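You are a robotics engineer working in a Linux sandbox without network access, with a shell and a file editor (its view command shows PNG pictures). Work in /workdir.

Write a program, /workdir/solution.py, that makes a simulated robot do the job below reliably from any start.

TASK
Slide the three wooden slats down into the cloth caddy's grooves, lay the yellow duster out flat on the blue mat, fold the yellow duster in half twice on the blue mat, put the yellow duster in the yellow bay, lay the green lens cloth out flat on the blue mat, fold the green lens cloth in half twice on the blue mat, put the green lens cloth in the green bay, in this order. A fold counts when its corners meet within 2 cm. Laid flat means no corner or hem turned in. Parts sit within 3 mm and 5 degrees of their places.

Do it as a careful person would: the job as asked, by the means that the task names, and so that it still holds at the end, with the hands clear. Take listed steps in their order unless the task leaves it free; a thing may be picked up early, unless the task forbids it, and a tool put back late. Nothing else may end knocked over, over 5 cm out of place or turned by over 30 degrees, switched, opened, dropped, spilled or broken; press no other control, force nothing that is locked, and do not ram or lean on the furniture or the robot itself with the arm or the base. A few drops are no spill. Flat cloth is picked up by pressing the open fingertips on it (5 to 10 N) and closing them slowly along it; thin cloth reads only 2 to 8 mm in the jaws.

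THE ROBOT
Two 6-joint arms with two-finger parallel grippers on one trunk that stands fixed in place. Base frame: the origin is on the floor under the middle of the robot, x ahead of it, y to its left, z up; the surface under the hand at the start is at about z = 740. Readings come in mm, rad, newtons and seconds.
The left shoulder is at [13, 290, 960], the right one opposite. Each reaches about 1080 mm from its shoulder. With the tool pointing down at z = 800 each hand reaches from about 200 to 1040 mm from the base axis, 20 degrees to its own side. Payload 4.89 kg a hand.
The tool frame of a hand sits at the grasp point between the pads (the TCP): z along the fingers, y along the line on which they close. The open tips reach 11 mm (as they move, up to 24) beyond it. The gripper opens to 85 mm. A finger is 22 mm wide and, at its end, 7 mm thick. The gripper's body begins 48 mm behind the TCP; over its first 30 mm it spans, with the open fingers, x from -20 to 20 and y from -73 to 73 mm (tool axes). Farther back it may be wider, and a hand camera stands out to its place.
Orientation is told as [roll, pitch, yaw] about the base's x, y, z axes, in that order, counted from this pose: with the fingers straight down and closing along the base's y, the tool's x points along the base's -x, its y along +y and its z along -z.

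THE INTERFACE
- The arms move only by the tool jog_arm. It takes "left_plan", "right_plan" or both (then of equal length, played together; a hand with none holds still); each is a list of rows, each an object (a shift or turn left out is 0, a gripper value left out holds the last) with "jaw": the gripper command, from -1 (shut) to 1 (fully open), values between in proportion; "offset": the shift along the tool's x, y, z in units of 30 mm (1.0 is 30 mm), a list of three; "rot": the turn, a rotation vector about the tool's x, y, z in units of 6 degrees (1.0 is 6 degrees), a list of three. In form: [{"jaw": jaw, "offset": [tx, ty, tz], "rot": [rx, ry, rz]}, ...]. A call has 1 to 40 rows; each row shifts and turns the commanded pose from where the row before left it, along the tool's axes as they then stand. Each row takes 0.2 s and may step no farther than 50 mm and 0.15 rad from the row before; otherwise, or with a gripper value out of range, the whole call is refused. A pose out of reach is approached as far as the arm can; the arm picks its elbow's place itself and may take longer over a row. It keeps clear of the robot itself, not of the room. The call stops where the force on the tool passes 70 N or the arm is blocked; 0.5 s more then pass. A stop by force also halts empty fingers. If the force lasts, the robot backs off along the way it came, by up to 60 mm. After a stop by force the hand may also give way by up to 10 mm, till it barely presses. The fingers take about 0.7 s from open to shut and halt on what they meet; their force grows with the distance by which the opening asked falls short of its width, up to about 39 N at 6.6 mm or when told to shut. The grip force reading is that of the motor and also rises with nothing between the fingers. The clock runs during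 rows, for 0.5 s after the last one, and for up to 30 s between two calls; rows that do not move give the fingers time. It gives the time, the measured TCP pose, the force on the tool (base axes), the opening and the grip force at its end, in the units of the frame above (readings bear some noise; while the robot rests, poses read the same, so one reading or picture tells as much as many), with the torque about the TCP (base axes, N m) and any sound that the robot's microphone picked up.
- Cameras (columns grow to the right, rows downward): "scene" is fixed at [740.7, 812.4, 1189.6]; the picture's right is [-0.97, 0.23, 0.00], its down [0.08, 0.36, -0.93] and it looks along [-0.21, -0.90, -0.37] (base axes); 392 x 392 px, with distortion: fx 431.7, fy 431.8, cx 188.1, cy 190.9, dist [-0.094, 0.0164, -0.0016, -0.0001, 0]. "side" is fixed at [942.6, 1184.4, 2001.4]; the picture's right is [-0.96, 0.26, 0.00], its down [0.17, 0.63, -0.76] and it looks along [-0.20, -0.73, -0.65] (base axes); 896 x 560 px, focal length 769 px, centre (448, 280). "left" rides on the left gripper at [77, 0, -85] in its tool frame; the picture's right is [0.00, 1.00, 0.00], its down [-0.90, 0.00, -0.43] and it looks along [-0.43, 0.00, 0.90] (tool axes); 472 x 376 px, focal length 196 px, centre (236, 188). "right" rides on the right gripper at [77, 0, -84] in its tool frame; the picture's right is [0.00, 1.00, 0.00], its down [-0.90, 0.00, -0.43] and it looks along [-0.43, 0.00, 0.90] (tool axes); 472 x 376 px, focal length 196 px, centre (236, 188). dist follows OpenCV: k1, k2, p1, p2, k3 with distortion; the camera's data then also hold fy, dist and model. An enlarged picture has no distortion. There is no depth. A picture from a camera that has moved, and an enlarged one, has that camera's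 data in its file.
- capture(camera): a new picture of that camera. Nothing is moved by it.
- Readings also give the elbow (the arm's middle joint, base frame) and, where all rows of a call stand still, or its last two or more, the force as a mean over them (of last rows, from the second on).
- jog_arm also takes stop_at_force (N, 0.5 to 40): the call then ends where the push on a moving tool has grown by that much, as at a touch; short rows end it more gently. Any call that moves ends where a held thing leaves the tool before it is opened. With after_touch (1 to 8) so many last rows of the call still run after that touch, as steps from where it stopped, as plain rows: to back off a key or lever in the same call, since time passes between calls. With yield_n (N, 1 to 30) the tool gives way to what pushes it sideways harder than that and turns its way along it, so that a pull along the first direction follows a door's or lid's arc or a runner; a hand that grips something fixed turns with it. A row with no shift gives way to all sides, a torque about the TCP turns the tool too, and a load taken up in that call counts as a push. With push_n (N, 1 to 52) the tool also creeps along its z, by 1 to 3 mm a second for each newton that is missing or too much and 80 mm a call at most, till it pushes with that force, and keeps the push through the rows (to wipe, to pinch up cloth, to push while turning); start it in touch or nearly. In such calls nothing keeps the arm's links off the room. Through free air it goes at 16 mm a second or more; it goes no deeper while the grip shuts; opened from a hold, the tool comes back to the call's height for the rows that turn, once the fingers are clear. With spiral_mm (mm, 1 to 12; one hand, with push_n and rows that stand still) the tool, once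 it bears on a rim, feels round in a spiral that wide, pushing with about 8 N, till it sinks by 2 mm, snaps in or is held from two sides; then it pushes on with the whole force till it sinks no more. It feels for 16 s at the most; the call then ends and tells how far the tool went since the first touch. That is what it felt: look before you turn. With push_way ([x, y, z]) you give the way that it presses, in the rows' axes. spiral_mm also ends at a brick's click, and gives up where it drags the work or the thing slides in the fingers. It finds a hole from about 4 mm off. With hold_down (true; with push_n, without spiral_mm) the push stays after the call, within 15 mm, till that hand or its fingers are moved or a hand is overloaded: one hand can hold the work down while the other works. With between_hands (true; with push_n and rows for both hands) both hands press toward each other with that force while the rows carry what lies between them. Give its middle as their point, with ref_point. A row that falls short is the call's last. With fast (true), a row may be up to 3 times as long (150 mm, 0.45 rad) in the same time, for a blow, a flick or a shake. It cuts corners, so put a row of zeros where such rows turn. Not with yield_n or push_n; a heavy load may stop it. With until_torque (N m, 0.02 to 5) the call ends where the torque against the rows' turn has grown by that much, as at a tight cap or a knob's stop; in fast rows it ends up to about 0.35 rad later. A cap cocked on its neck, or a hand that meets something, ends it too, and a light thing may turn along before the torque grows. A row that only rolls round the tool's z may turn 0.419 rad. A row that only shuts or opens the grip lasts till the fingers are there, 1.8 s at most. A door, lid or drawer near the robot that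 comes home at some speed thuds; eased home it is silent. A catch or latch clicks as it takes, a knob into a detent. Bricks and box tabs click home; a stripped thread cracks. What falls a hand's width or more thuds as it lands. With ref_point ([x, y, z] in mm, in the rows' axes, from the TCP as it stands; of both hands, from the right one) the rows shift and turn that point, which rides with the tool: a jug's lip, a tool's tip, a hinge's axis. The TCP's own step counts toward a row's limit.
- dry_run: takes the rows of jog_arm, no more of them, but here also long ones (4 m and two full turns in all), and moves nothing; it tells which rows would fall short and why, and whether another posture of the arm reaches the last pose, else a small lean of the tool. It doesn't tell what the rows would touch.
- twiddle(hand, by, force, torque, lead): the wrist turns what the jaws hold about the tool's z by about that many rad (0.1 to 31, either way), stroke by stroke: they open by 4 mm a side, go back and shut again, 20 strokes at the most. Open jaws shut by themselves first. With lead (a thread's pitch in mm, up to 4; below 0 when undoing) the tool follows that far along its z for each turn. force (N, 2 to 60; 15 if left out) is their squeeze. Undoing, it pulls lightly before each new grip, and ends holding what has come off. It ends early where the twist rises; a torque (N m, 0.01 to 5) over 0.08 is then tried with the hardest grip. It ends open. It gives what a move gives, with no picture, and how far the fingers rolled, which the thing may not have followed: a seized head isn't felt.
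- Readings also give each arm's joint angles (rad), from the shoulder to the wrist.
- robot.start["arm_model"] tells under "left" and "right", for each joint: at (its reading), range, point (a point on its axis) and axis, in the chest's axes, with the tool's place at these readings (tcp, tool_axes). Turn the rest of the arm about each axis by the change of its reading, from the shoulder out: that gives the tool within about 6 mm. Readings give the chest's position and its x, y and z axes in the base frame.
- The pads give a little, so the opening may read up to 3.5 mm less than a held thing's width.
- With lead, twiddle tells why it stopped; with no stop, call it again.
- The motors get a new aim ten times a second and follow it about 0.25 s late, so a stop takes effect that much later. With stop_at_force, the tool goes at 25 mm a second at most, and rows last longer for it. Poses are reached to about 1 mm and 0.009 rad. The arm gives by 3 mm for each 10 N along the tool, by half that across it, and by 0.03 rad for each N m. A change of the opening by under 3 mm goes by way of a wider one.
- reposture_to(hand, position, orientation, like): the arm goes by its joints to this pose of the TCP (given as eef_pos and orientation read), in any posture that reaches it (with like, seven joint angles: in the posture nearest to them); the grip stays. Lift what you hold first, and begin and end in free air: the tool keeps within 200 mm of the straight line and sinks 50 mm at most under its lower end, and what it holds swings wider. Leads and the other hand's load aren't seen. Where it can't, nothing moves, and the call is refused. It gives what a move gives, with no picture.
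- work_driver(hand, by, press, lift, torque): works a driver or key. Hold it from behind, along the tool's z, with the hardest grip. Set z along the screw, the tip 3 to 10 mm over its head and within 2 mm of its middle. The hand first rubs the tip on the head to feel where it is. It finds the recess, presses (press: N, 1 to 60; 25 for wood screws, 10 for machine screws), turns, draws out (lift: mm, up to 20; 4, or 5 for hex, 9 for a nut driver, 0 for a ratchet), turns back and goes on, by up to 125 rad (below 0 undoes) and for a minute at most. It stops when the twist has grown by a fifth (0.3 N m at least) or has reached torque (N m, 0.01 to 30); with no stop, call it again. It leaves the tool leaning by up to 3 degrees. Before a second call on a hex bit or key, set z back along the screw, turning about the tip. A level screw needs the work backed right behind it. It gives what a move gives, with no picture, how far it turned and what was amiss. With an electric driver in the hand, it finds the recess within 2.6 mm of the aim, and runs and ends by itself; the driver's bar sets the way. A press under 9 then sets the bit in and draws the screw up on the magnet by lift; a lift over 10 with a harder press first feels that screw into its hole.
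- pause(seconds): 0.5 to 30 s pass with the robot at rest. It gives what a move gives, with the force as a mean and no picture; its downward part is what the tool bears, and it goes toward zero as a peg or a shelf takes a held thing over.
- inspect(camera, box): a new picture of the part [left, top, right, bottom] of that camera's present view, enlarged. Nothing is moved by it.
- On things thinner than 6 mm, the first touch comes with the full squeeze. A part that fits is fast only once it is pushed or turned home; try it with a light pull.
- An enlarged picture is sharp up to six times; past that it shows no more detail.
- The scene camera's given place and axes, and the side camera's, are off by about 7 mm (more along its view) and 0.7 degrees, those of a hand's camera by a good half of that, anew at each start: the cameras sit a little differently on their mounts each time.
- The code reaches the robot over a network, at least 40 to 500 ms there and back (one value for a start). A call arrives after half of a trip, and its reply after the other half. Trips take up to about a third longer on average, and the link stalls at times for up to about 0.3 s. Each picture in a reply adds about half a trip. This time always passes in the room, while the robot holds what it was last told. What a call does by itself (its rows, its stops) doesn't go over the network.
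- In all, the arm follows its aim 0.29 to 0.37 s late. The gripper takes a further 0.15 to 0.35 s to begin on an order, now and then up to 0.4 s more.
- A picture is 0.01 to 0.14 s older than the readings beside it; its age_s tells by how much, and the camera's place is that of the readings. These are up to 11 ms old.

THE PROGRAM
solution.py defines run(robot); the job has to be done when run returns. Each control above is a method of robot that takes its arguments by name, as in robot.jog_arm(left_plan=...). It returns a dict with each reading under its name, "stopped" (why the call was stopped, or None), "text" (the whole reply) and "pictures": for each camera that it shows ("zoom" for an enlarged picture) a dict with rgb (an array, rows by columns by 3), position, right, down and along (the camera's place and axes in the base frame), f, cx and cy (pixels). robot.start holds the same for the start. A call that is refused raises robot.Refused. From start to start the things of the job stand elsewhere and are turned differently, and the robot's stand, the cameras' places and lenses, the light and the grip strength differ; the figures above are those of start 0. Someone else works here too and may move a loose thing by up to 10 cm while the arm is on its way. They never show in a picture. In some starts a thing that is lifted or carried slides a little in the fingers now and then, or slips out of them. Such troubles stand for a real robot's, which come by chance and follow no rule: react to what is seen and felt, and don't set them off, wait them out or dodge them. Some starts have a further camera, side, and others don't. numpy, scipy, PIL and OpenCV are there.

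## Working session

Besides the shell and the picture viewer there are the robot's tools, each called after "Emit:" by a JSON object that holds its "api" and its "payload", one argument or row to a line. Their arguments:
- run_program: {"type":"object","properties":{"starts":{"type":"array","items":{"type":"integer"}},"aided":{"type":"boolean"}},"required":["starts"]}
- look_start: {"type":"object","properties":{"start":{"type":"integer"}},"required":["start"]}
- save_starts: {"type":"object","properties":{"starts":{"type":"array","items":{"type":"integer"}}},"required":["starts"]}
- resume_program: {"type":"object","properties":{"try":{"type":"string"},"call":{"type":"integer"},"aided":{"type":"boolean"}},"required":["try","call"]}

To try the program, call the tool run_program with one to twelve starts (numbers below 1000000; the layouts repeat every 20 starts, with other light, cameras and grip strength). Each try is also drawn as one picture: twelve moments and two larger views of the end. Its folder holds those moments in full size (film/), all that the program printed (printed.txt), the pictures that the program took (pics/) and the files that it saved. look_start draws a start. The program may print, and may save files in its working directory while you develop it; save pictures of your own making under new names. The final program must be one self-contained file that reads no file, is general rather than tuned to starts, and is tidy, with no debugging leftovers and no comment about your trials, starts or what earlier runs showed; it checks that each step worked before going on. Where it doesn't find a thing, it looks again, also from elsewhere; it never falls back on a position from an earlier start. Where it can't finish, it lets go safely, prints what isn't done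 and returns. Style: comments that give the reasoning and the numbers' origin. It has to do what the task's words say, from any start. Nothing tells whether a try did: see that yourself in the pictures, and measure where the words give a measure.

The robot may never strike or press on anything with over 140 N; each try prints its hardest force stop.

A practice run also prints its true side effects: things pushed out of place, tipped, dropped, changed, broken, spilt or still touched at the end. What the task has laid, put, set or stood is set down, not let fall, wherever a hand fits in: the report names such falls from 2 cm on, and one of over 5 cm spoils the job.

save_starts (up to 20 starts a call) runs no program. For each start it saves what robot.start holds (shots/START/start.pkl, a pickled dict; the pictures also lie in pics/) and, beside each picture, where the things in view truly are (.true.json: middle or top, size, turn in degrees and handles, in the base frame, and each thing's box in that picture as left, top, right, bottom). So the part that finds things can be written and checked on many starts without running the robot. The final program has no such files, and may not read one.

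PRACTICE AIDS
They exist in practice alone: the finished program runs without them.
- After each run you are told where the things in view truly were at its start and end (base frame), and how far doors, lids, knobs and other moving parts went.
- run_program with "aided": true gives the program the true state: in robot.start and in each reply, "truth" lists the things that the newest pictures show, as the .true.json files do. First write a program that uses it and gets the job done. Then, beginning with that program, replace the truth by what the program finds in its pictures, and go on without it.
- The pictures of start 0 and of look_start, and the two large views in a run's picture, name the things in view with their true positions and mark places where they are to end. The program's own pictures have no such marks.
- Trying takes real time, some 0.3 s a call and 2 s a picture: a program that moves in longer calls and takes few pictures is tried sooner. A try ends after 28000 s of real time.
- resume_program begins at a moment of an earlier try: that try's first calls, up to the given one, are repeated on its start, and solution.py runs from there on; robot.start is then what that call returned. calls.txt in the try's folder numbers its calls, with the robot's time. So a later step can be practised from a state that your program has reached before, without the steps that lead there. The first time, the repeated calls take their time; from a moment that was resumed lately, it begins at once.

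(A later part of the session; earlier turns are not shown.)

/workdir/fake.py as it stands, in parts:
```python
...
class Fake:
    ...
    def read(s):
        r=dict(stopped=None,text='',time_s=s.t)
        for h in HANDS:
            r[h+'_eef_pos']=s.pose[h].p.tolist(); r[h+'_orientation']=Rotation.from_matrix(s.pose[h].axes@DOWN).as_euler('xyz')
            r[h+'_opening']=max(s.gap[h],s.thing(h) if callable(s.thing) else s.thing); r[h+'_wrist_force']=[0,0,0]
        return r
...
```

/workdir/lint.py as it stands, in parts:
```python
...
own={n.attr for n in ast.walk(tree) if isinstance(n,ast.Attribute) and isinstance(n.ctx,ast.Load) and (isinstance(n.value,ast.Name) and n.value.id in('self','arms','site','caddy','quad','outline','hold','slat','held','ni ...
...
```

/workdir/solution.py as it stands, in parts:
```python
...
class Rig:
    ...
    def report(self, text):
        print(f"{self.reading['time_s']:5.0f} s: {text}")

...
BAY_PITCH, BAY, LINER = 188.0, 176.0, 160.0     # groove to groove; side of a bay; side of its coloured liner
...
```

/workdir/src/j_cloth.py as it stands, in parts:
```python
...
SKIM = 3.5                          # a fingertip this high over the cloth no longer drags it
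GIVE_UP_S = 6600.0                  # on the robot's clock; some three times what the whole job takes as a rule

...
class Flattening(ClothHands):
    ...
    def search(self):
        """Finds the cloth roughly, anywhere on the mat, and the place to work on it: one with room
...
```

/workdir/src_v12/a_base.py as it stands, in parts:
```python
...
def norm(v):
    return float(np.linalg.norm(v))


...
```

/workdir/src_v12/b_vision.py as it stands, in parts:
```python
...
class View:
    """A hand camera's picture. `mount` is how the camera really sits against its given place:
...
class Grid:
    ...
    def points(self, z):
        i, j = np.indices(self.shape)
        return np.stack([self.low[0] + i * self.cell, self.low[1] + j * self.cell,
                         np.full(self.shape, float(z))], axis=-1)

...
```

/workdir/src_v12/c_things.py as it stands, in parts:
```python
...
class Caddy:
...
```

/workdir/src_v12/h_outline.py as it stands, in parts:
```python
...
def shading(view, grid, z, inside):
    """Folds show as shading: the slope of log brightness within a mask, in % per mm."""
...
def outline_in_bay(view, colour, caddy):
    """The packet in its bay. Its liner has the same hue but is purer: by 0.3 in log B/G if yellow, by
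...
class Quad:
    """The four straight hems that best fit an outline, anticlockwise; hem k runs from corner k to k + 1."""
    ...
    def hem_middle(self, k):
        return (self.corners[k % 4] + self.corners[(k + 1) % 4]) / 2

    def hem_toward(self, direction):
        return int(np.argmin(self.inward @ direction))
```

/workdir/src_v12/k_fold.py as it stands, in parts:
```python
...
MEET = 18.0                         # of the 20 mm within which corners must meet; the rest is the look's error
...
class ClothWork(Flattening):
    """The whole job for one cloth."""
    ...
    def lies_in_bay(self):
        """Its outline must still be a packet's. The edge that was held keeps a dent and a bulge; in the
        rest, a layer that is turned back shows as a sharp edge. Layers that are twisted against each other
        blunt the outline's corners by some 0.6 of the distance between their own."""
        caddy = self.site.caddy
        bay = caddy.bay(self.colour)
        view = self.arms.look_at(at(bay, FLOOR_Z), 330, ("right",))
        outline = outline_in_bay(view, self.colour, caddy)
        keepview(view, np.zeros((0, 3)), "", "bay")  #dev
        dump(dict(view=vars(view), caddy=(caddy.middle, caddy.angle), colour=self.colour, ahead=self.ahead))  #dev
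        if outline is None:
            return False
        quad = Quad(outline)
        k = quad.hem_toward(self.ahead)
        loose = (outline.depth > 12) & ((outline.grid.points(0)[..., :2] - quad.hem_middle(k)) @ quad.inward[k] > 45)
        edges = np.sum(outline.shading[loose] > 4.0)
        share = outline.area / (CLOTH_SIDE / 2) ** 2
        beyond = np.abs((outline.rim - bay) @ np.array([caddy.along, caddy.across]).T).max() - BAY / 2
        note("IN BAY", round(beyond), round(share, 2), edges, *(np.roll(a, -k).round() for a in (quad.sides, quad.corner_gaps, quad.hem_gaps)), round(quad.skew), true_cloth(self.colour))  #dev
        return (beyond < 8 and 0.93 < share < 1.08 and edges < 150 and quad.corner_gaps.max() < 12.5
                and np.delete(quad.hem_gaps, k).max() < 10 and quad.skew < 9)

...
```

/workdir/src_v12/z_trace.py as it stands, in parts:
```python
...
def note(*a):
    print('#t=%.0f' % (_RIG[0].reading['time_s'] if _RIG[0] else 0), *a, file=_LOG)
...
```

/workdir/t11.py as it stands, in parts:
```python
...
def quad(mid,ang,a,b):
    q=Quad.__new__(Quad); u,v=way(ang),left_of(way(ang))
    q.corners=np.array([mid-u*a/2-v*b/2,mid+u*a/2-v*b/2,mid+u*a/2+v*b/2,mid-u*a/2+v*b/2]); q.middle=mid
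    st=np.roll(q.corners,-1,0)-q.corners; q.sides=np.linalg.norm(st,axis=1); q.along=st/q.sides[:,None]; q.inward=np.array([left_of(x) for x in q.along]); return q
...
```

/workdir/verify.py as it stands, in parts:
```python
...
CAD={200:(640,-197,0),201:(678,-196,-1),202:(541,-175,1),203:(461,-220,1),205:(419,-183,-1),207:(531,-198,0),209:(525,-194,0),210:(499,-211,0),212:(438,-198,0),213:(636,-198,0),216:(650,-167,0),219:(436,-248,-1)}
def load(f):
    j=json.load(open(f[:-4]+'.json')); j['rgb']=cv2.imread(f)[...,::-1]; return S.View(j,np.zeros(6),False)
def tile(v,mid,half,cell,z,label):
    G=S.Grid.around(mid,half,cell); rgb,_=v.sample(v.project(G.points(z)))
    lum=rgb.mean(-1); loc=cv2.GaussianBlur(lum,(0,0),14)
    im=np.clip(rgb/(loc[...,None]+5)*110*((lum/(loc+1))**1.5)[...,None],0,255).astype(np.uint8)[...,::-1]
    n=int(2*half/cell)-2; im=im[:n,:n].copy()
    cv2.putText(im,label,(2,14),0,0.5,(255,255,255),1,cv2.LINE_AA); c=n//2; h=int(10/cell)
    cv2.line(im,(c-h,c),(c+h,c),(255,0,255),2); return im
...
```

View /workdir/v/m.png

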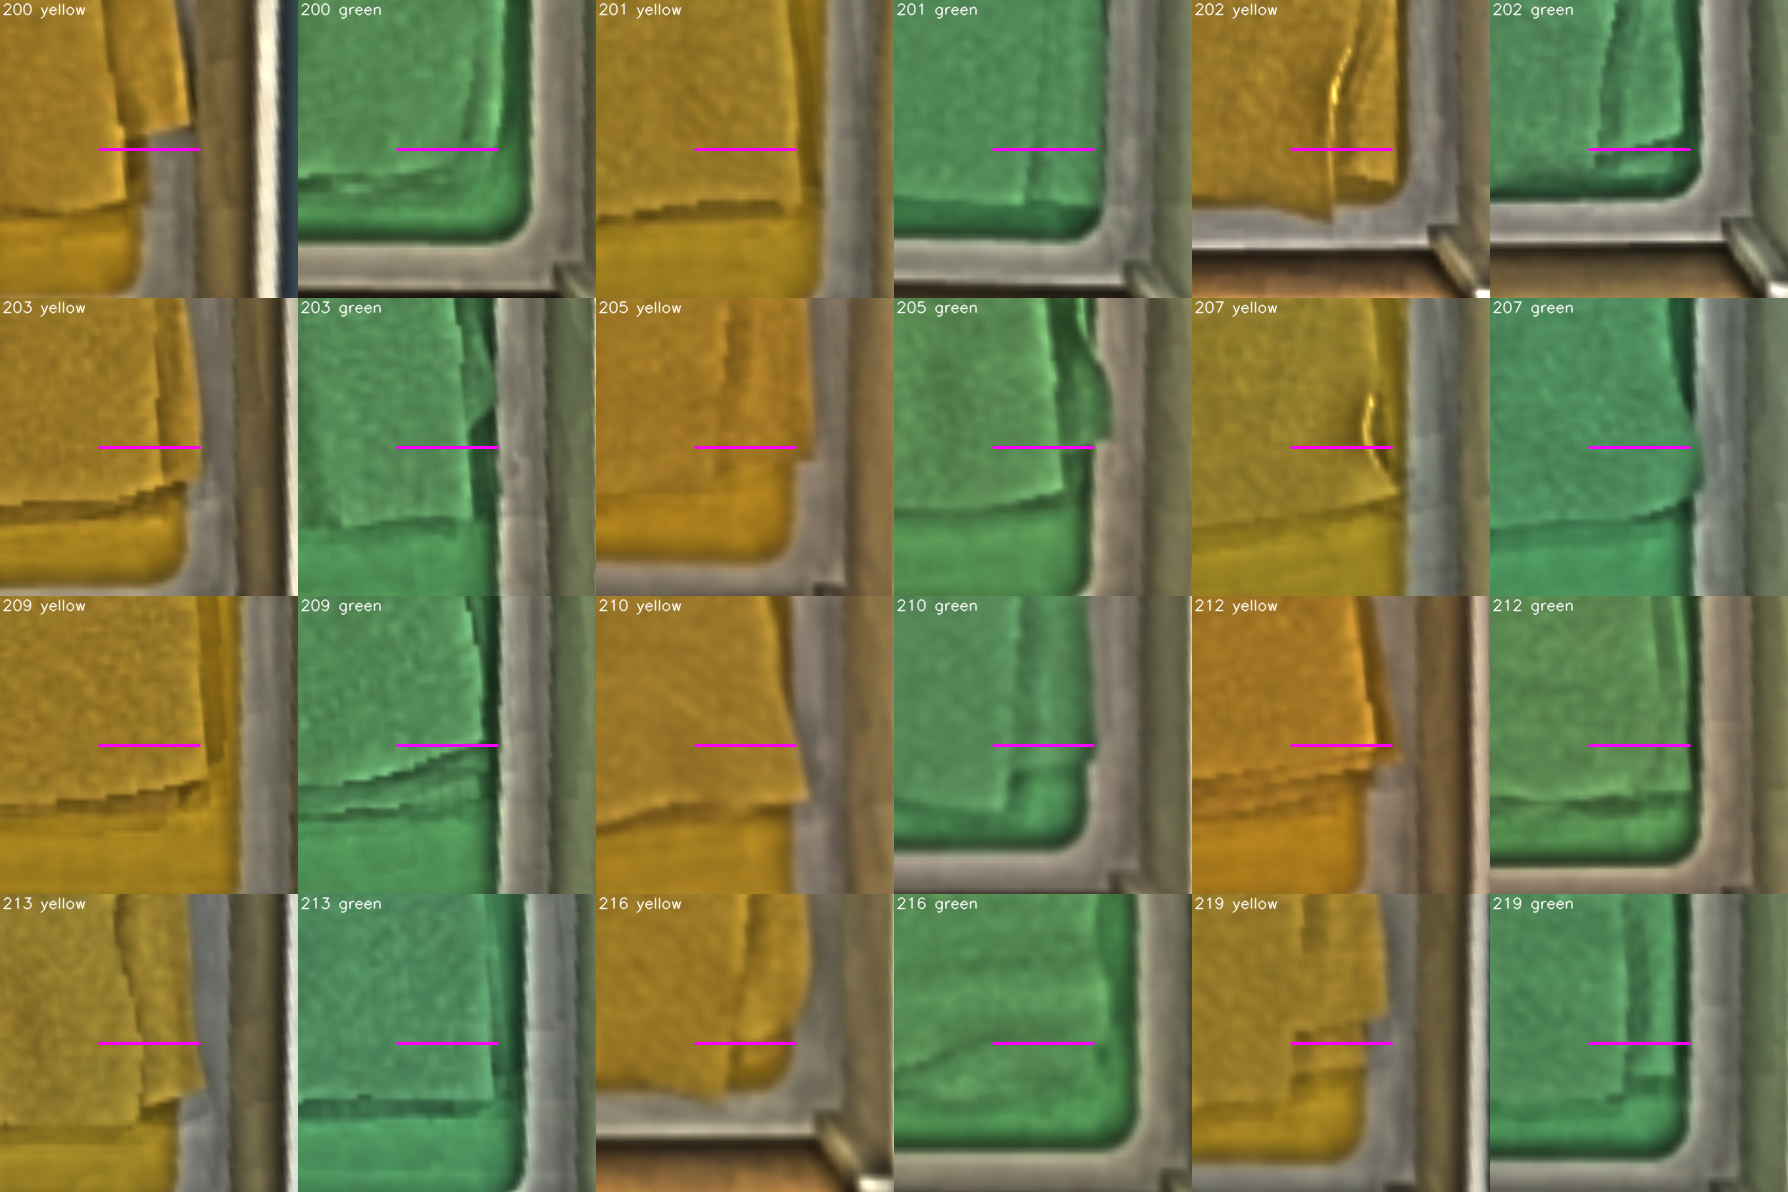

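```bash
cd /workdir; cat > verify3.py <<'E'
import re,pickle
src=open('verify.py').read().split("T={k")[0]; exec(src)
np.set_printoptions(precision=1,suppress=True,linewidth=200)
R=[];tot=0
for d in sorted(glob.glob('runs/03[678]*')+glob.glob('runs/041*')):
    for f in sorted(glob.glob(d+'/o*.pkl'),key=lambda f:int(re.search(r'/o(\d+)',f).group(1))):
        p=pickle.load(open(f,'rb'))
        if not isinstance(p,dict) or 'ahead' not in p or 'caddy' not in p: continue
        v=S.View.__new__(S.View); v.__dict__.update(p['view']); cad=S.Caddy(*p['caddy']); col=p['colour']; tot+=1
        o=S.outline_in_bay(v,col,cad)
        if o is None: continue
        q=S.Quad(o); k=q.hem_toward(p['ahead']); r=lambda a:np.roll(a,-k,axis=0); share=o.area/136.5**2
        loose=(o.depth>12)&((o.grid.points(0)[...,:2]-q.hem_middle(k))@q.inward[k]>45); edges=np.sum(o.shading[loose]>4)
        if not(0.93<share<1.08 and edges<150 and q.corner_gaps.max()<12.5 and r(q.hem_gaps)[1:].max()<10 and q.skew<9): continue
        name=d[5:8]+'/'+d[-2:]+'yg'[col==S.GREEN]
        R.append((round(q.skew,1),name,r(q.sides),r(q.corner_gaps),r(q.hem_gaps),round(share,2),tile(v,q.middle,84,0.5,749,f'{name} s{q.skew:.1f} g{r(q.corner_gaps)[2:].max():.1f}')))
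R.sort(key=lambda r:r[0]); print(tot,len(R))
for r in R: print(*r[:-1])
ims=[r[-1] for r in R]
while len(ims)%6: ims.append(ims[0]*0)
cv2.imwrite('v/m.png',np.vstack([np.hstack(ims[i:i+6]) for i in range(0,len(ims),6)]))
E
python3 verify3.py; python3 - <<'E'
import cv2,numpy as np
for k in ('flat','f1'):
    im=np.hstack([cv2.imread(f'/workdir/v/{k}{i}.png') for i in (0,1)]); cv2.imwrite(f'/workdir/v/{k}_all.png',cv2.resize(im,None,fx=0.66,fy=0.66,interpolation=cv2.INTER_AREA))
E
```

```text
43 30
0.6 037/45g [135.9 136.7 135.9 135.4] [2.8 0.5 2.8 1.8] [3.7 1.8 2.  2.8] 1.01
1.1 037/58y [133.3 135.1 137.4 135.2] [2.2 1.2 2.5 1.8] [2.  1.5 2.1 1. ] 1.0
1.1 038/71g [136.  136.  134.6 133.3] [4.3 2.  2.8 0.4] [1.6 2.4 1.1 1.3] 1.0
1.7 038/61y [139.4 133.4 136.7 134.8] [9.5 2.2 2.7 1.7] [1.7 1.3 1.2 8.8] 0.99
2.3 037/50g [134.5 134.6 135.8 136. ] [1.5 1.  3.  2.5] [4.  1.9 4.  3.3] 1.0
2.3 037/54y [133.3 132.9 136.1 136.9] [2.4 0.8 1.2 2. ] [1.5 2.2 1.5 4.3] 1.0
2.3 038/68y [138.7 135.7 131.9 138.3] [5.8 1.2 1.4 2.1] [1.3 1.9 2.2 3.9] 1.01
2.3 041/98y [135.7 133.9 141.1 135.2] [4.4 1.1 5.7 3.9] [1.5 2.1 2.7 2.6] 1.01
2.9 037/50y [132.3 135.4 140.4 134.1] [2.2 2.  3.2 4.5] [1.2 1.5 1.2 3.6] 1.01
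2.9 037/56y [134.6 137.6 134.8 133.6] [4.1 2.3 7.3 2.5] [1.4 4.4 3.4 4.2] 1.0
2.9 038/60g [129.5 135.4 137.6 132.8] [1.8 0.7 2.  4.9] [1.4 4.  2.5 3. ] 0.98
2.9 038/75y [132.1 136.4 140.1 132.3] [4.4 1.4 6.1 3.3] [1.1 1.8 3.6 2.7] 1.0
2.9 041/84y [129.6 137.8 140.6 136.4] [1.9 1.9 6.5 5.1] [1.5 4.5 3.4 4. ] 1.01
3.4 037/53g [133.9 134.7 138.1 137.6] [2.9 1.8 1.2 6.4] [1.6 2.1 3.1 2.5] 1.01
3.4 038/77y [130.1 139.9 138.3 133.2] [1.  2.  5.1 3.7] [1.  1.2 3.7 3.5] 1.0
3.4 038/78y [131.1 138.2 140.7 134. ] [1.5 0.6 8.4 3.7] [2.9 1.8 2.4 4.6] 1.01
3.4 041/86y [131.3 134.4 140.7 135.6] [2.7 5.  5.4 3.1] [3.5 2.4 3.9 2.3] 1.0
4.0 037/42y [129.7 140.8 137.9 130.1] [0.9 2.3 7.6 3.7] [2.1 1.7 3.1 4.3] 0.99
4.0 037/45y [130.6 140.2 140.3 133.3] [1.7 0.4 5.9 3. ] [1.6 2.4 5.4 2.7] 1.01
4.0 038/69y [132.  141.3 137.3 133.4] [2.6 2.8 3.9 4.7] [1.5 1.2 3.5 4.3] 1.01
4.6 038/72y [131.6 140.  145.2 133.1] [1.4 1.  8.6 3.9] [1.  2.7 3.1 2.6] 1.02
5.1 037/54g [131.3 147.6 135.3 133.1] [ 0.9 11.2  8.1  7.7] [5.8 3.4 2.9 5.9] 1.01
5.1 038/60y [131.9 135.2 142.6 134.3] [1.5 2.  2.6 3.8] [2.  1.7 1.2 3.1] 1.01
5.1 038/61g [134.5 139.  141.5 135.9] [3.2 3.3 6.9 1.4] [1.2 4.1 1.7 1.4] 1.03
5.7 037/53y [131.  136.3 147.2 134.3] [2.7 0.7 9.2 3.4] [1.1 3.3 4.6 1.4] 1.01
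6.3 037/43y [129.3 137.8 146.7 132.7] [1.8 3.5 4.3 5. ] [2.9 2.2 1.8 2.9] 1.01
6.3 038/69g [130.9 136.8 140.6 138.8] [ 0.8  4.6  1.6 11.6] [2.2 1.4 6.7 5.4] 1.0
7.4 038/63y [129.6 140.7 144.1 131.7] [1.3 2.  4.7 7.9] [1.4 1.4 3.7 5.8] 1.01
7.4 038/77g [125.6 142.3 140.8 129.8] [5.6 3.2 6.3 5.8] [5.4 2.3 1.3 3.9] 0.97
8.0 037/59y [130.9 144.2 151.8 131.1] [ 2.6  1.7 11.5  3.8] [1.3 3.4 9.5 3.8] 1.05
```

View /workdir/v/m.png

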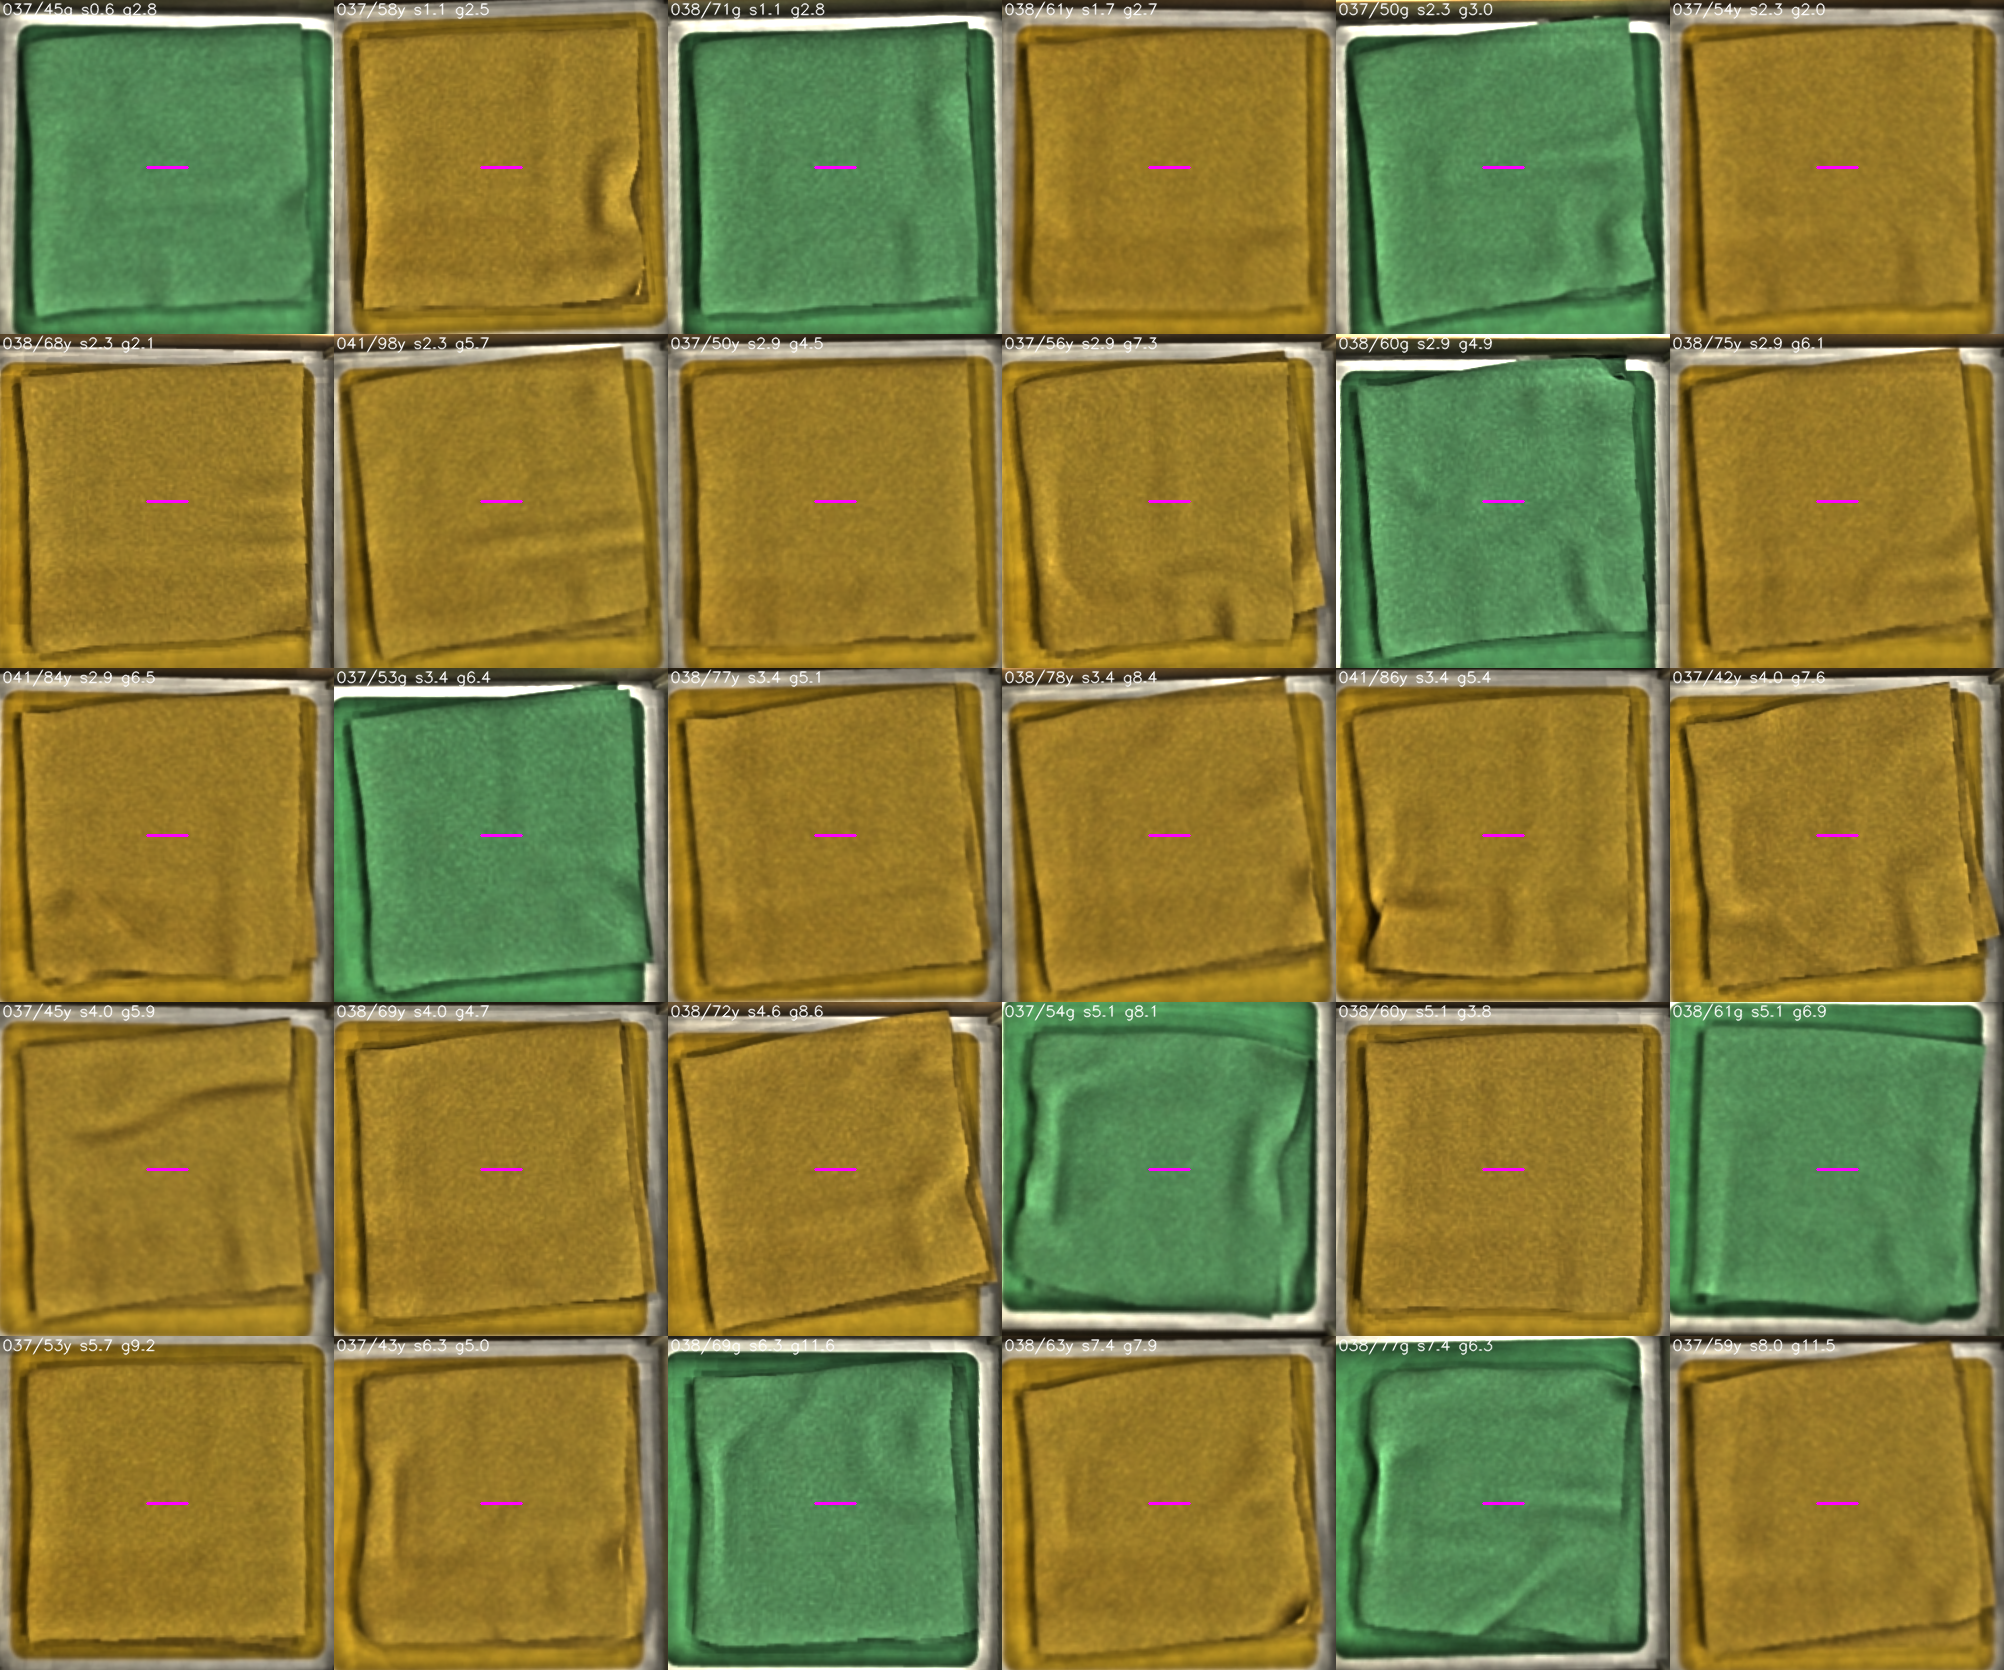

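View /workdir/v/flat_all.png

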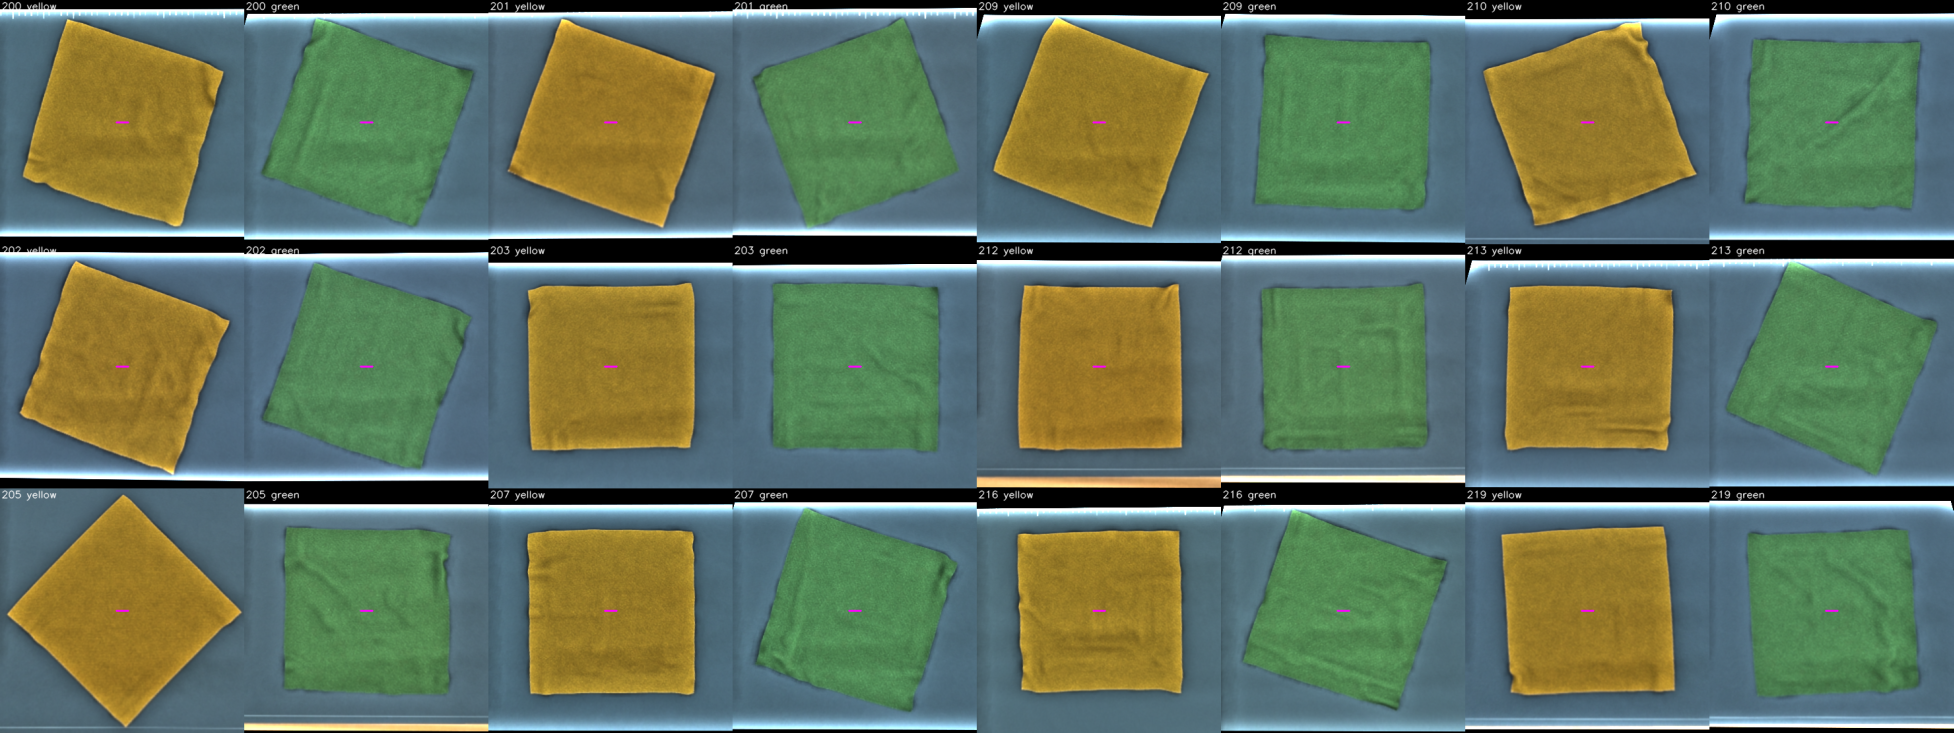

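View /workdir/v/f1_all.png

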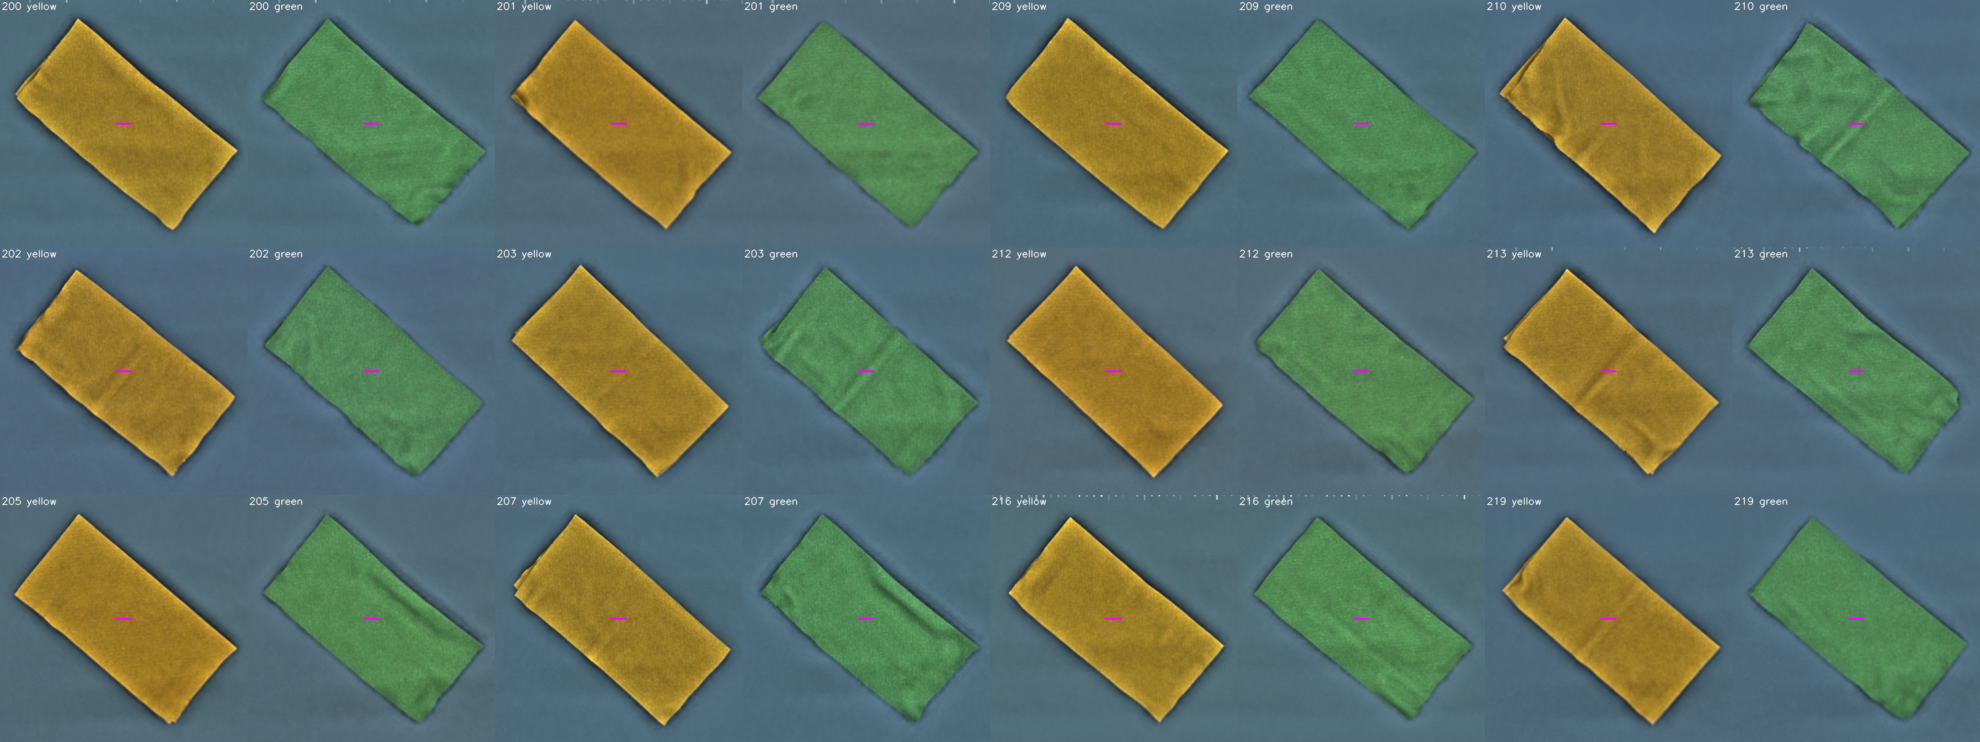

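```bash
cd /workdir; cmp solution.py final_042.py && cmp solution.py runs/042_start219/solution.py && echo same-as-tried
```

```text
same-as-tried
```

```bash
cd /workdir; cat > verify4.py <<'E'
import re,pickle
src=open('verify.py').read().split("T={k")[0]; exec(src)
np.set_printoptions(precision=1,suppress=True,linewidth=200)
EYE=dict(zip([f'{n}{c}' for n in CAD for c in 'yg'],[19.5,10,6,14,15,18,8,23,20,14,5,5,6,12,3,21,7,7,15,5,19,8,26,11]))
EYE.update({'037/56y':23,'037/54g':30,'037/42y':15,'041/84y':15,'037/45y':11,'041/86y':10,'038/72y':10,'037/43y':8,'038/69g':9,'038/63y':12,'038/77g':10,'037/59y':12})
D=[]
for n,c in CAD.items():
    d=f'runs/042_start{n}'
    ts=[float(l.split()[1]) for l in open(d+'/calls.txt') if ' inspect' in l]
    zs=sorted(glob.glob(d+'/pics/*_zoom.png'),key=lambda f:int(re.search(r'/(\d+)_zoom',f).group(1)))
    L=[(float(l.split()[0]),l) for l in open(d+'/printed.txt') if ' s: ' in l]
    for name,col in (('yellow',S.YELLOW),('green',S.GREEN)):
        t=[t for t,l in L if 'done with the '+name in l][0]
        D.append((f'{n}{name[0]}',load(zs[max(k for k,x in enumerate(ts) if x<=t+1.2)]),col,S.Caddy(c[:2],np.radians(c[2])),np.array([0,-1.])))
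for d in sorted(glob.glob('runs/03[678]*')+glob.glob('runs/041*')):
    for f in sorted(glob.glob(d+'/o*.pkl')):
        p=pickle.load(open(f,'rb'))
        if not isinstance(p,dict) or 'ahead' not in p or 'caddy' not in p: continue
        v=S.View.__new__(S.View); v.__dict__.update(p['view'])
        D.append((d[5:8]+'/'+d[-2:]+'yg'[p['colour']==S.GREEN],v,p['colour'],S.Caddy(*p['caddy']),p['ahead']))
def chamfer(o,q,k,lim):
    hull=cv2.convexHull(o.rim.astype(np.float32))[:,0].astype(float); st=np.roll(hull,-1,0)-hull
    a,b=st@q.inward[k-1], st@q.inward[k%4]; L=np.linalg.norm(st,axis=1)
    return np.linalg.norm(st[(a>lim*L)&(-b>lim*L)].sum(0))
if __name__=='__main__':
  R=[]
  for name,v,col,cad,ahead in D:
    o=S.outline_in_bay(v,col,cad)
    if o is None: continue
    q=S.Quad(o); k=q.hem_toward(ahead); r=lambda a:np.roll(a,-k,axis=0); share=o.area/136.5**2
    loose=(o.depth>12)&((o.grid.points(0)[...,:2]-q.hem_middle(k))@q.inward[k]>45); edges=np.sum(o.shading[loose]>4)
    if '/' in name and not(0.93<share<1.08 and edges<150 and q.corner_gaps.max()<12.5 and r(q.hem_gaps)[1:].max()<10 and q.skew<9): continue
    R.append((EYE.get(name,5),name,r(q.corner_gaps)[2:],*[np.array([chamfer(o,q,(k+j)%4,lim) for j in (2,3)]) for lim in (0.25,0.33,0.4)]))
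  for r in sorted(R,key=lambda r:r[0]): print(*r)
E
python3 verify4.py
```

```text
3 210y [2.7 3.7] [5.6 7.5] [3.9 5.7] [2.  5.7]
5 207y [1.3 2.2] [1.9 9.5] [1.9 3.8] [1.9 3.8]
5 207g [1.2 1.8] [5.9 9.3] [5.9 5.7] [5.9 3.9]
5 213g [2.2 3.8] [3.8 5.6] [3.8 3.8] [3.8 2. ]
5 037/45g [2.8 1.8] [3.8 5.7] [3.8 5.7] [3.8 3.9]
5 037/50y [3.2 4.5] [11.7  7.4] [3.9 3.9] [2.  3.9]
5 037/50g [3.  2.5] [17.8 12.7] [15.8  3.8] [13.8  3.8]
5 037/53y [9.2 3.4] [18.4  5.7] [18.4  3.9] [15.   3.9]
5 037/53g [1.2 6.4] [ 5.8 15.4] [ 3.9 13.7] [ 3.9 11.9]
5 037/54y [1.2 2. ] [3.9 3.9] [3.9 3.9] [2. 2.]
5 037/58y [2.5 1.8] [15.3  5.6] [5.8 3.9] [5.8 3.9]
5 038/60y [2.6 3.8] [9.3 7.4] [5.8 5.7] [3.9 5.7]
5 038/60g [2.  4.9] [ 3.8 17.2] [3.8 3.9] [3.8 3.9]
5 038/61y [2.7 1.7] [3.8 5.8] [3.8 5.8] [3.8 3.9]
5 038/61g [6.9 1.4] [9.5 3.9] [7.7 3.9] [7.7 3.9]
5 038/68y [1.4 2.1] [3.7 9.7] [3.7 5.9] [2.  3.9]
5 038/69y [3.9 4.7] [9.6 5.7] [9.6 5.7] [7.9 2. ]
5 038/71g [2.8 0.4] [15.5  3.9] [3.8 3.9] [3.8 3.9]
5 038/75y [6.1 3.3] [14.9 11.5] [14.9 11.5] [13.   7.8]
5 038/77y [5.1 3.7] [7.5 5.7] [7.5 3.9] [3.8 3.9]
5 038/78y [8.4 3.7] [15.1 11.4] [15.1 11.4] [13.3  7.9]
5 041/98y [5.7 3.9] [9.5 7.8] [7.6 7.8] [7.6 7.8]
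6 201y [1.1 3.1] [10.8  5.6] [5.6 3.8] [2.  3.8]
6 209y [5.2 1.8] [13.5  7.5] [11.8  7.5] [9.9 4. ]
7 212y [8.4 4.2] [19.2  9.7] [17.5  9.7] [15.7  9.7]
7 212g [4.4 1.3] [14.8  7.5] [3.9 7.5] [2.  3.9]
8 203y [5.1 7.3] [11.8  7.2] [11.8  3.9] [11.8  3.9]
8 216g [5.7 1.8] [19.1  5.7] [17.3  5.7] [15.5  5.7]
8 037/43y [4.3 5. ] [3.7 7.6] [3.7 7.6] [2.  5.9]
9 038/69g [ 1.6 11.6] [ 3.8 13.7] [ 3.8 13.7] [ 3.8 13.7]
10 200g [8.7 3.9] [17.2 11.1] [15.5  5.5] [11.9  2. ]
10 038/72y [8.6 3.9] [15.1  5.8] [15.1  5.8] [15.1  5.8]
10 038/77g [6.3 5.8] [11.2 19.2] [9.7 3.7] [7.8 2. ]
10 041/86y [5.4 3.1] [5.5 3.8] [3.8 2. ] [3.8 2. ]
11 219g [6.6 3.4] [15.2  3.8] [13.2  3.8] [1.9 3.8]
11 037/45y [5.9 3. ] [21.   9.6] [1.9 9.6] [1.9 6. ]
12 209g [3.8 4. ] [ 3.8 16.2] [1.9 3.9] [1.9 3.9]
12 037/59y [11.5  3.8] [23.5 23.2] [22.2 21.3] [22.2  3.9]
12 038/63y [4.7 7.9] [11.2  5.7] [7.8 3.9] [3.9 3.9]
14 201g [1.8 6.8] [ 3.8 25.3] [3.8 3.9] [3.8 2. ]
14 205g [4.3 3.5] [18.8  5.6] [3.9 3.8] [3.9 3.8]
15 202y [4.2 3.4] [ 7.6 13.4] [ 7.6 11.7] [5.8 9.8]
15 213y [3.9 7. ] [7.8 5.7] [7.8 3.9] [5.9 3.9]
15 037/42y [7.6 3.7] [18.3  9.8] [18.3  9.8] [14.8  7.9]
15 041/84y [6.5 5.1] [18.5  9.8] [18.5  9.8] [16.5  9.8]
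18 202g [9.6 3.1] [18.9  7.4] [17.3  3.9] [17.3  3.9]
19 216y [7.5 2.1] [26.2  7.8] [7.6 7.8] [5.8 6. ]
19.5 200y [13.3  2.7] [24.6  5.9] [24.6  5.9] [22.8  5.9]
20 205y [8.8 4.9] [23.8 22.6] [7.6 3.8] [4.  3.8]
21 210g [9.  4.6] [24.5  5.7] [22.7  3.9] [21.2  3.9]
23 203g [3.3 3.1] [7.4 7.8] [5.7 7.8] [3.9 7.8]
23 037/56y [7.3 2.5] [26.7  7.5] [26.7  5.9] [11.7  4. ]
26 219y [10.5  2.1] [29.3  5.8] [29.3  5.8] [15.3  5.8]
30 037/54g [8.1 7.7] [15.1 27. ] [13.3  2. ] [13.3  2. ]
```

```bash
cd /workdir; python3 - <<'E'
def sub(p,a,b):
    s=open(p).read(); assert s.count(a)==1,(p,a); open(p,'w').write(s.replace(a,b))
sub('src/h_outline.py','''    def hem_toward(self, direction):
        return int(np.argmin(self.inward @ direction))
''','''    def hem_toward(self, direction):
        return int(np.argmin(self.inward @ direction))

    def corners_apart(self, outline, k):
        """How far the layers' corners miss each other at corner k. A string round the outline spans from one to
        the other, more than 15 degrees off both hems. Blur makes such a span of 4 mm at any corner."""
        hull = cv2.convexHull(outline.rim.astype(np.float32))[:, 0]
        steps = np.roll(hull, -1, axis=0) - hull
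        slant = np.minimum(steps @ self.inward[(k - 1) % 4], -steps @ self.inward[k % 4])
        return max(norm(steps[slant > 0.25 * np.linalg.norm(steps, axis=1)].sum(axis=0)) - 4, 0.0)
''')
sub('src/k_fold.py','''        rest, a layer that is turned back shows as a sharp edge. Layers that are twisted against each other
        blunt the outline's corners by some 0.6 of the distance between their own."""''','''        rest, a layer that is turned back shows as a sharp edge. The layers can shift on the way, so the
        corners that hung free have to be seen to meet again."""''')
sub('src/k_fold.py','''        note("IN BAY",''','''        apart = max(quad.corners_apart(outline, corner) for corner in (k + 2, k + 3))
        self.arms.report(f"in the bay its corners are {apart:.0f} mm apart")
        note("IN BAY",''')
sub('src/k_fold.py','''        return (beyond < 8 and 0.93''','''        return (apart < MEET and beyond < 8 and 0.93''')
sub('src/j_cloth.py',"GIVE_UP_S = 6600.0                  # on the robot's clock; some three times","GIVE_UP_S = 9000.0                  # on the robot's clock; some four times")
E
./mk.sh final; cp solution.py final_043.py; diff final_042.py solution.py
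cat > verify5.py <<'E'
import types
from verify4 import *
for name,v,col,cad,ahead in sorted(D,key=lambda d:EYE.get(d[0],0)):
    out=[]
    w=S.ClothWork(types.SimpleNamespace(caddy=cad,arms=types.SimpleNamespace(look_at=lambda *a:v,report=out.append)),col); w.ahead=ahead
    ok=w.lies_in_bay()
    if name in EYE: print(name,EYE[name],bool(ok),out[0].split()[-3],end=' | ')
E
python3 verify5.py; echo
# Time-limited copy for the live test: it must be over well before the deadline.
sed -e 's/^GIVE_UP_S = 9000.0/GIVE_UP_S = 1500.0/' -e 's/raise Trouble("it doesn.t get any better")/raise RuntimeError("test cut off at its time limit")/' final_043.py > capped_043.py; diff final_043.py capped_043.py
```

```text
unused globals ['run']
unknown attrs ['hand']
unused attrs ['above', 'apply', 'loss', 'misfit', 'mix', 'nips_at', 'offer', 'outlines', 'placed', 'wood_within']
2281 lines; longest 130
1497a1498,1505
>     def corners_apart(self, outline, k):
>         """How far the layers' corners miss each other at corner k. A string round the outline spans from one to
>         the other, more than 15 degrees off both hems. Blur makes such a span of 4 mm at any corner."""
>         hull = cv2.convexHull(outline.rim.astype(np.float32))[:, 0]
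>         steps = np.roll(hull, -1, axis=0) - hull
>         slant = np.minimum(steps @ self.inward[(k - 1) % 4], -steps @ self.inward[k % 4])
>         return max(norm(steps[slant > 0.25 * np.linalg.norm(steps, axis=1)].sum(axis=0)) - 4, 0.0)
> 
1724c1732
< GIVE_UP_S = 6600.0                  # on the robot's clock; some three times what the whole job takes as a rule
---
> GIVE_UP_S = 9000.0                  # on the robot's clock; some four times what the whole job takes as a rule
2187,2188c2195,2196
<         rest, a layer that is turned back shows as a sharp edge. Layers that are twisted against each other
<         blunt the outline's corners by some 0.6 of the distance between their own."""
---
>         rest, a layer that is turned back shows as a sharp edge. The layers can shift on the way, so the
>         corners that hung free have to be seen to meet again."""
2201c2209,2211
<         return (beyond < 8 and 0.93 < share < 1.08 and edges < 150 and quad.corner_gaps.max() < 12.5
---
>         apart = max(quad.corners_apart(outline, corner) for corner in (k + 2, k + 3))
>         self.arms.report(f"in the bay its corners are {apart:.0f} mm apart")
>         return (apart < MEET and beyond < 8 and 0.93 < share < 1.08 and edges < 150 and quad.corner_gaps.max() < 12.5
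210y 3 True 3 | 207y 5 True 6 | 207g 5 True 5 | 213g 5 True 2 | 201y 6 True 7 | 209y 6 True 10 | 212y 7 True 15 | 212g 7 True 11 | 203y 8 True 8 | 216g 8 True 15 | 037/43y 8 True 4 | 038/69g 9 True 10 | 200g 10 True 13 | 038/72y 10 True 11 | 038/77g 10 True 15 | 041/86y 10 True 2 | 219g 11 True 11 | 037/45y 11 True 17 | 209g 12 True 12 | 037/59y 12 False 20 | 038/63y 12 True 7 | 201g 14 False 21 | 205g 14 True 15 | 202y 15 True 9 | 213y 15 True 4 | 037/42y 15 True 14 | 041/84y 15 True 14 | 202g 18 True 15 | 216y 19 False 22 | 200y 19.5 False 21 | 205y 20 False 20 | 210g 21 False 21 | 203g 23 True 4 | 037/56y 23 False 23 | 219y 26 False 25 | 037/54g 30 False 23 | 
1732c1732
< GIVE_UP_S = 9000.0                  # on the robot's clock; some four times what the whole job takes as a rule
---
> GIVE_UP_S = 1500.0                  # on the robot's clock; some four times what the whole job takes as a rule
1782c1782
<             raise Trouble("it doesn't get any better")
---
>             raise RuntimeError("test cut off at its time limit")
```

```bash
cd /workdir; now=$(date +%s); end=$(date -d '21:28' +%s); cap=$(( (end-now)*100/255 - 60 )); [ $cap -gt 1700 ] && cap=1700; sed -i "s/^GIVE_UP_S = 1500.0/GIVE_UP_S = $cap.0/" capped_043.py; cp capped_043.py solution.py; grep -n "^GIVE_UP_S\|RuntimeError" solution.py
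```

```text
1732:GIVE_UP_S = 1700.0                  # on the robot's clock; some four times what the whole job takes as a rule
1782:            raise RuntimeError("test cut off at its time limit")
```

```bash
cd /workdir; ls -d runs/043* 2>/dev/null; now=$(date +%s); end=$(date -d '21:26' +%s); cap=$(( (end-now)*100/255 - 60 )); [ $cap -gt 1700 ] && cap=1700; sed -i -E "s/^GIVE_UP_S = [0-9.]+/GIVE_UP_S = $cap.0/" capped_043.py; cp capped_043.py solution.py; grep -n "^GIVE_UP_S\|RuntimeError" solution.py
```

```text
1732:GIVE_UP_S = 1438.0                  # on the robot's clock; some four times what the whole job takes as a rule
1782:            raise RuntimeError("test cut off at its time limit")
```

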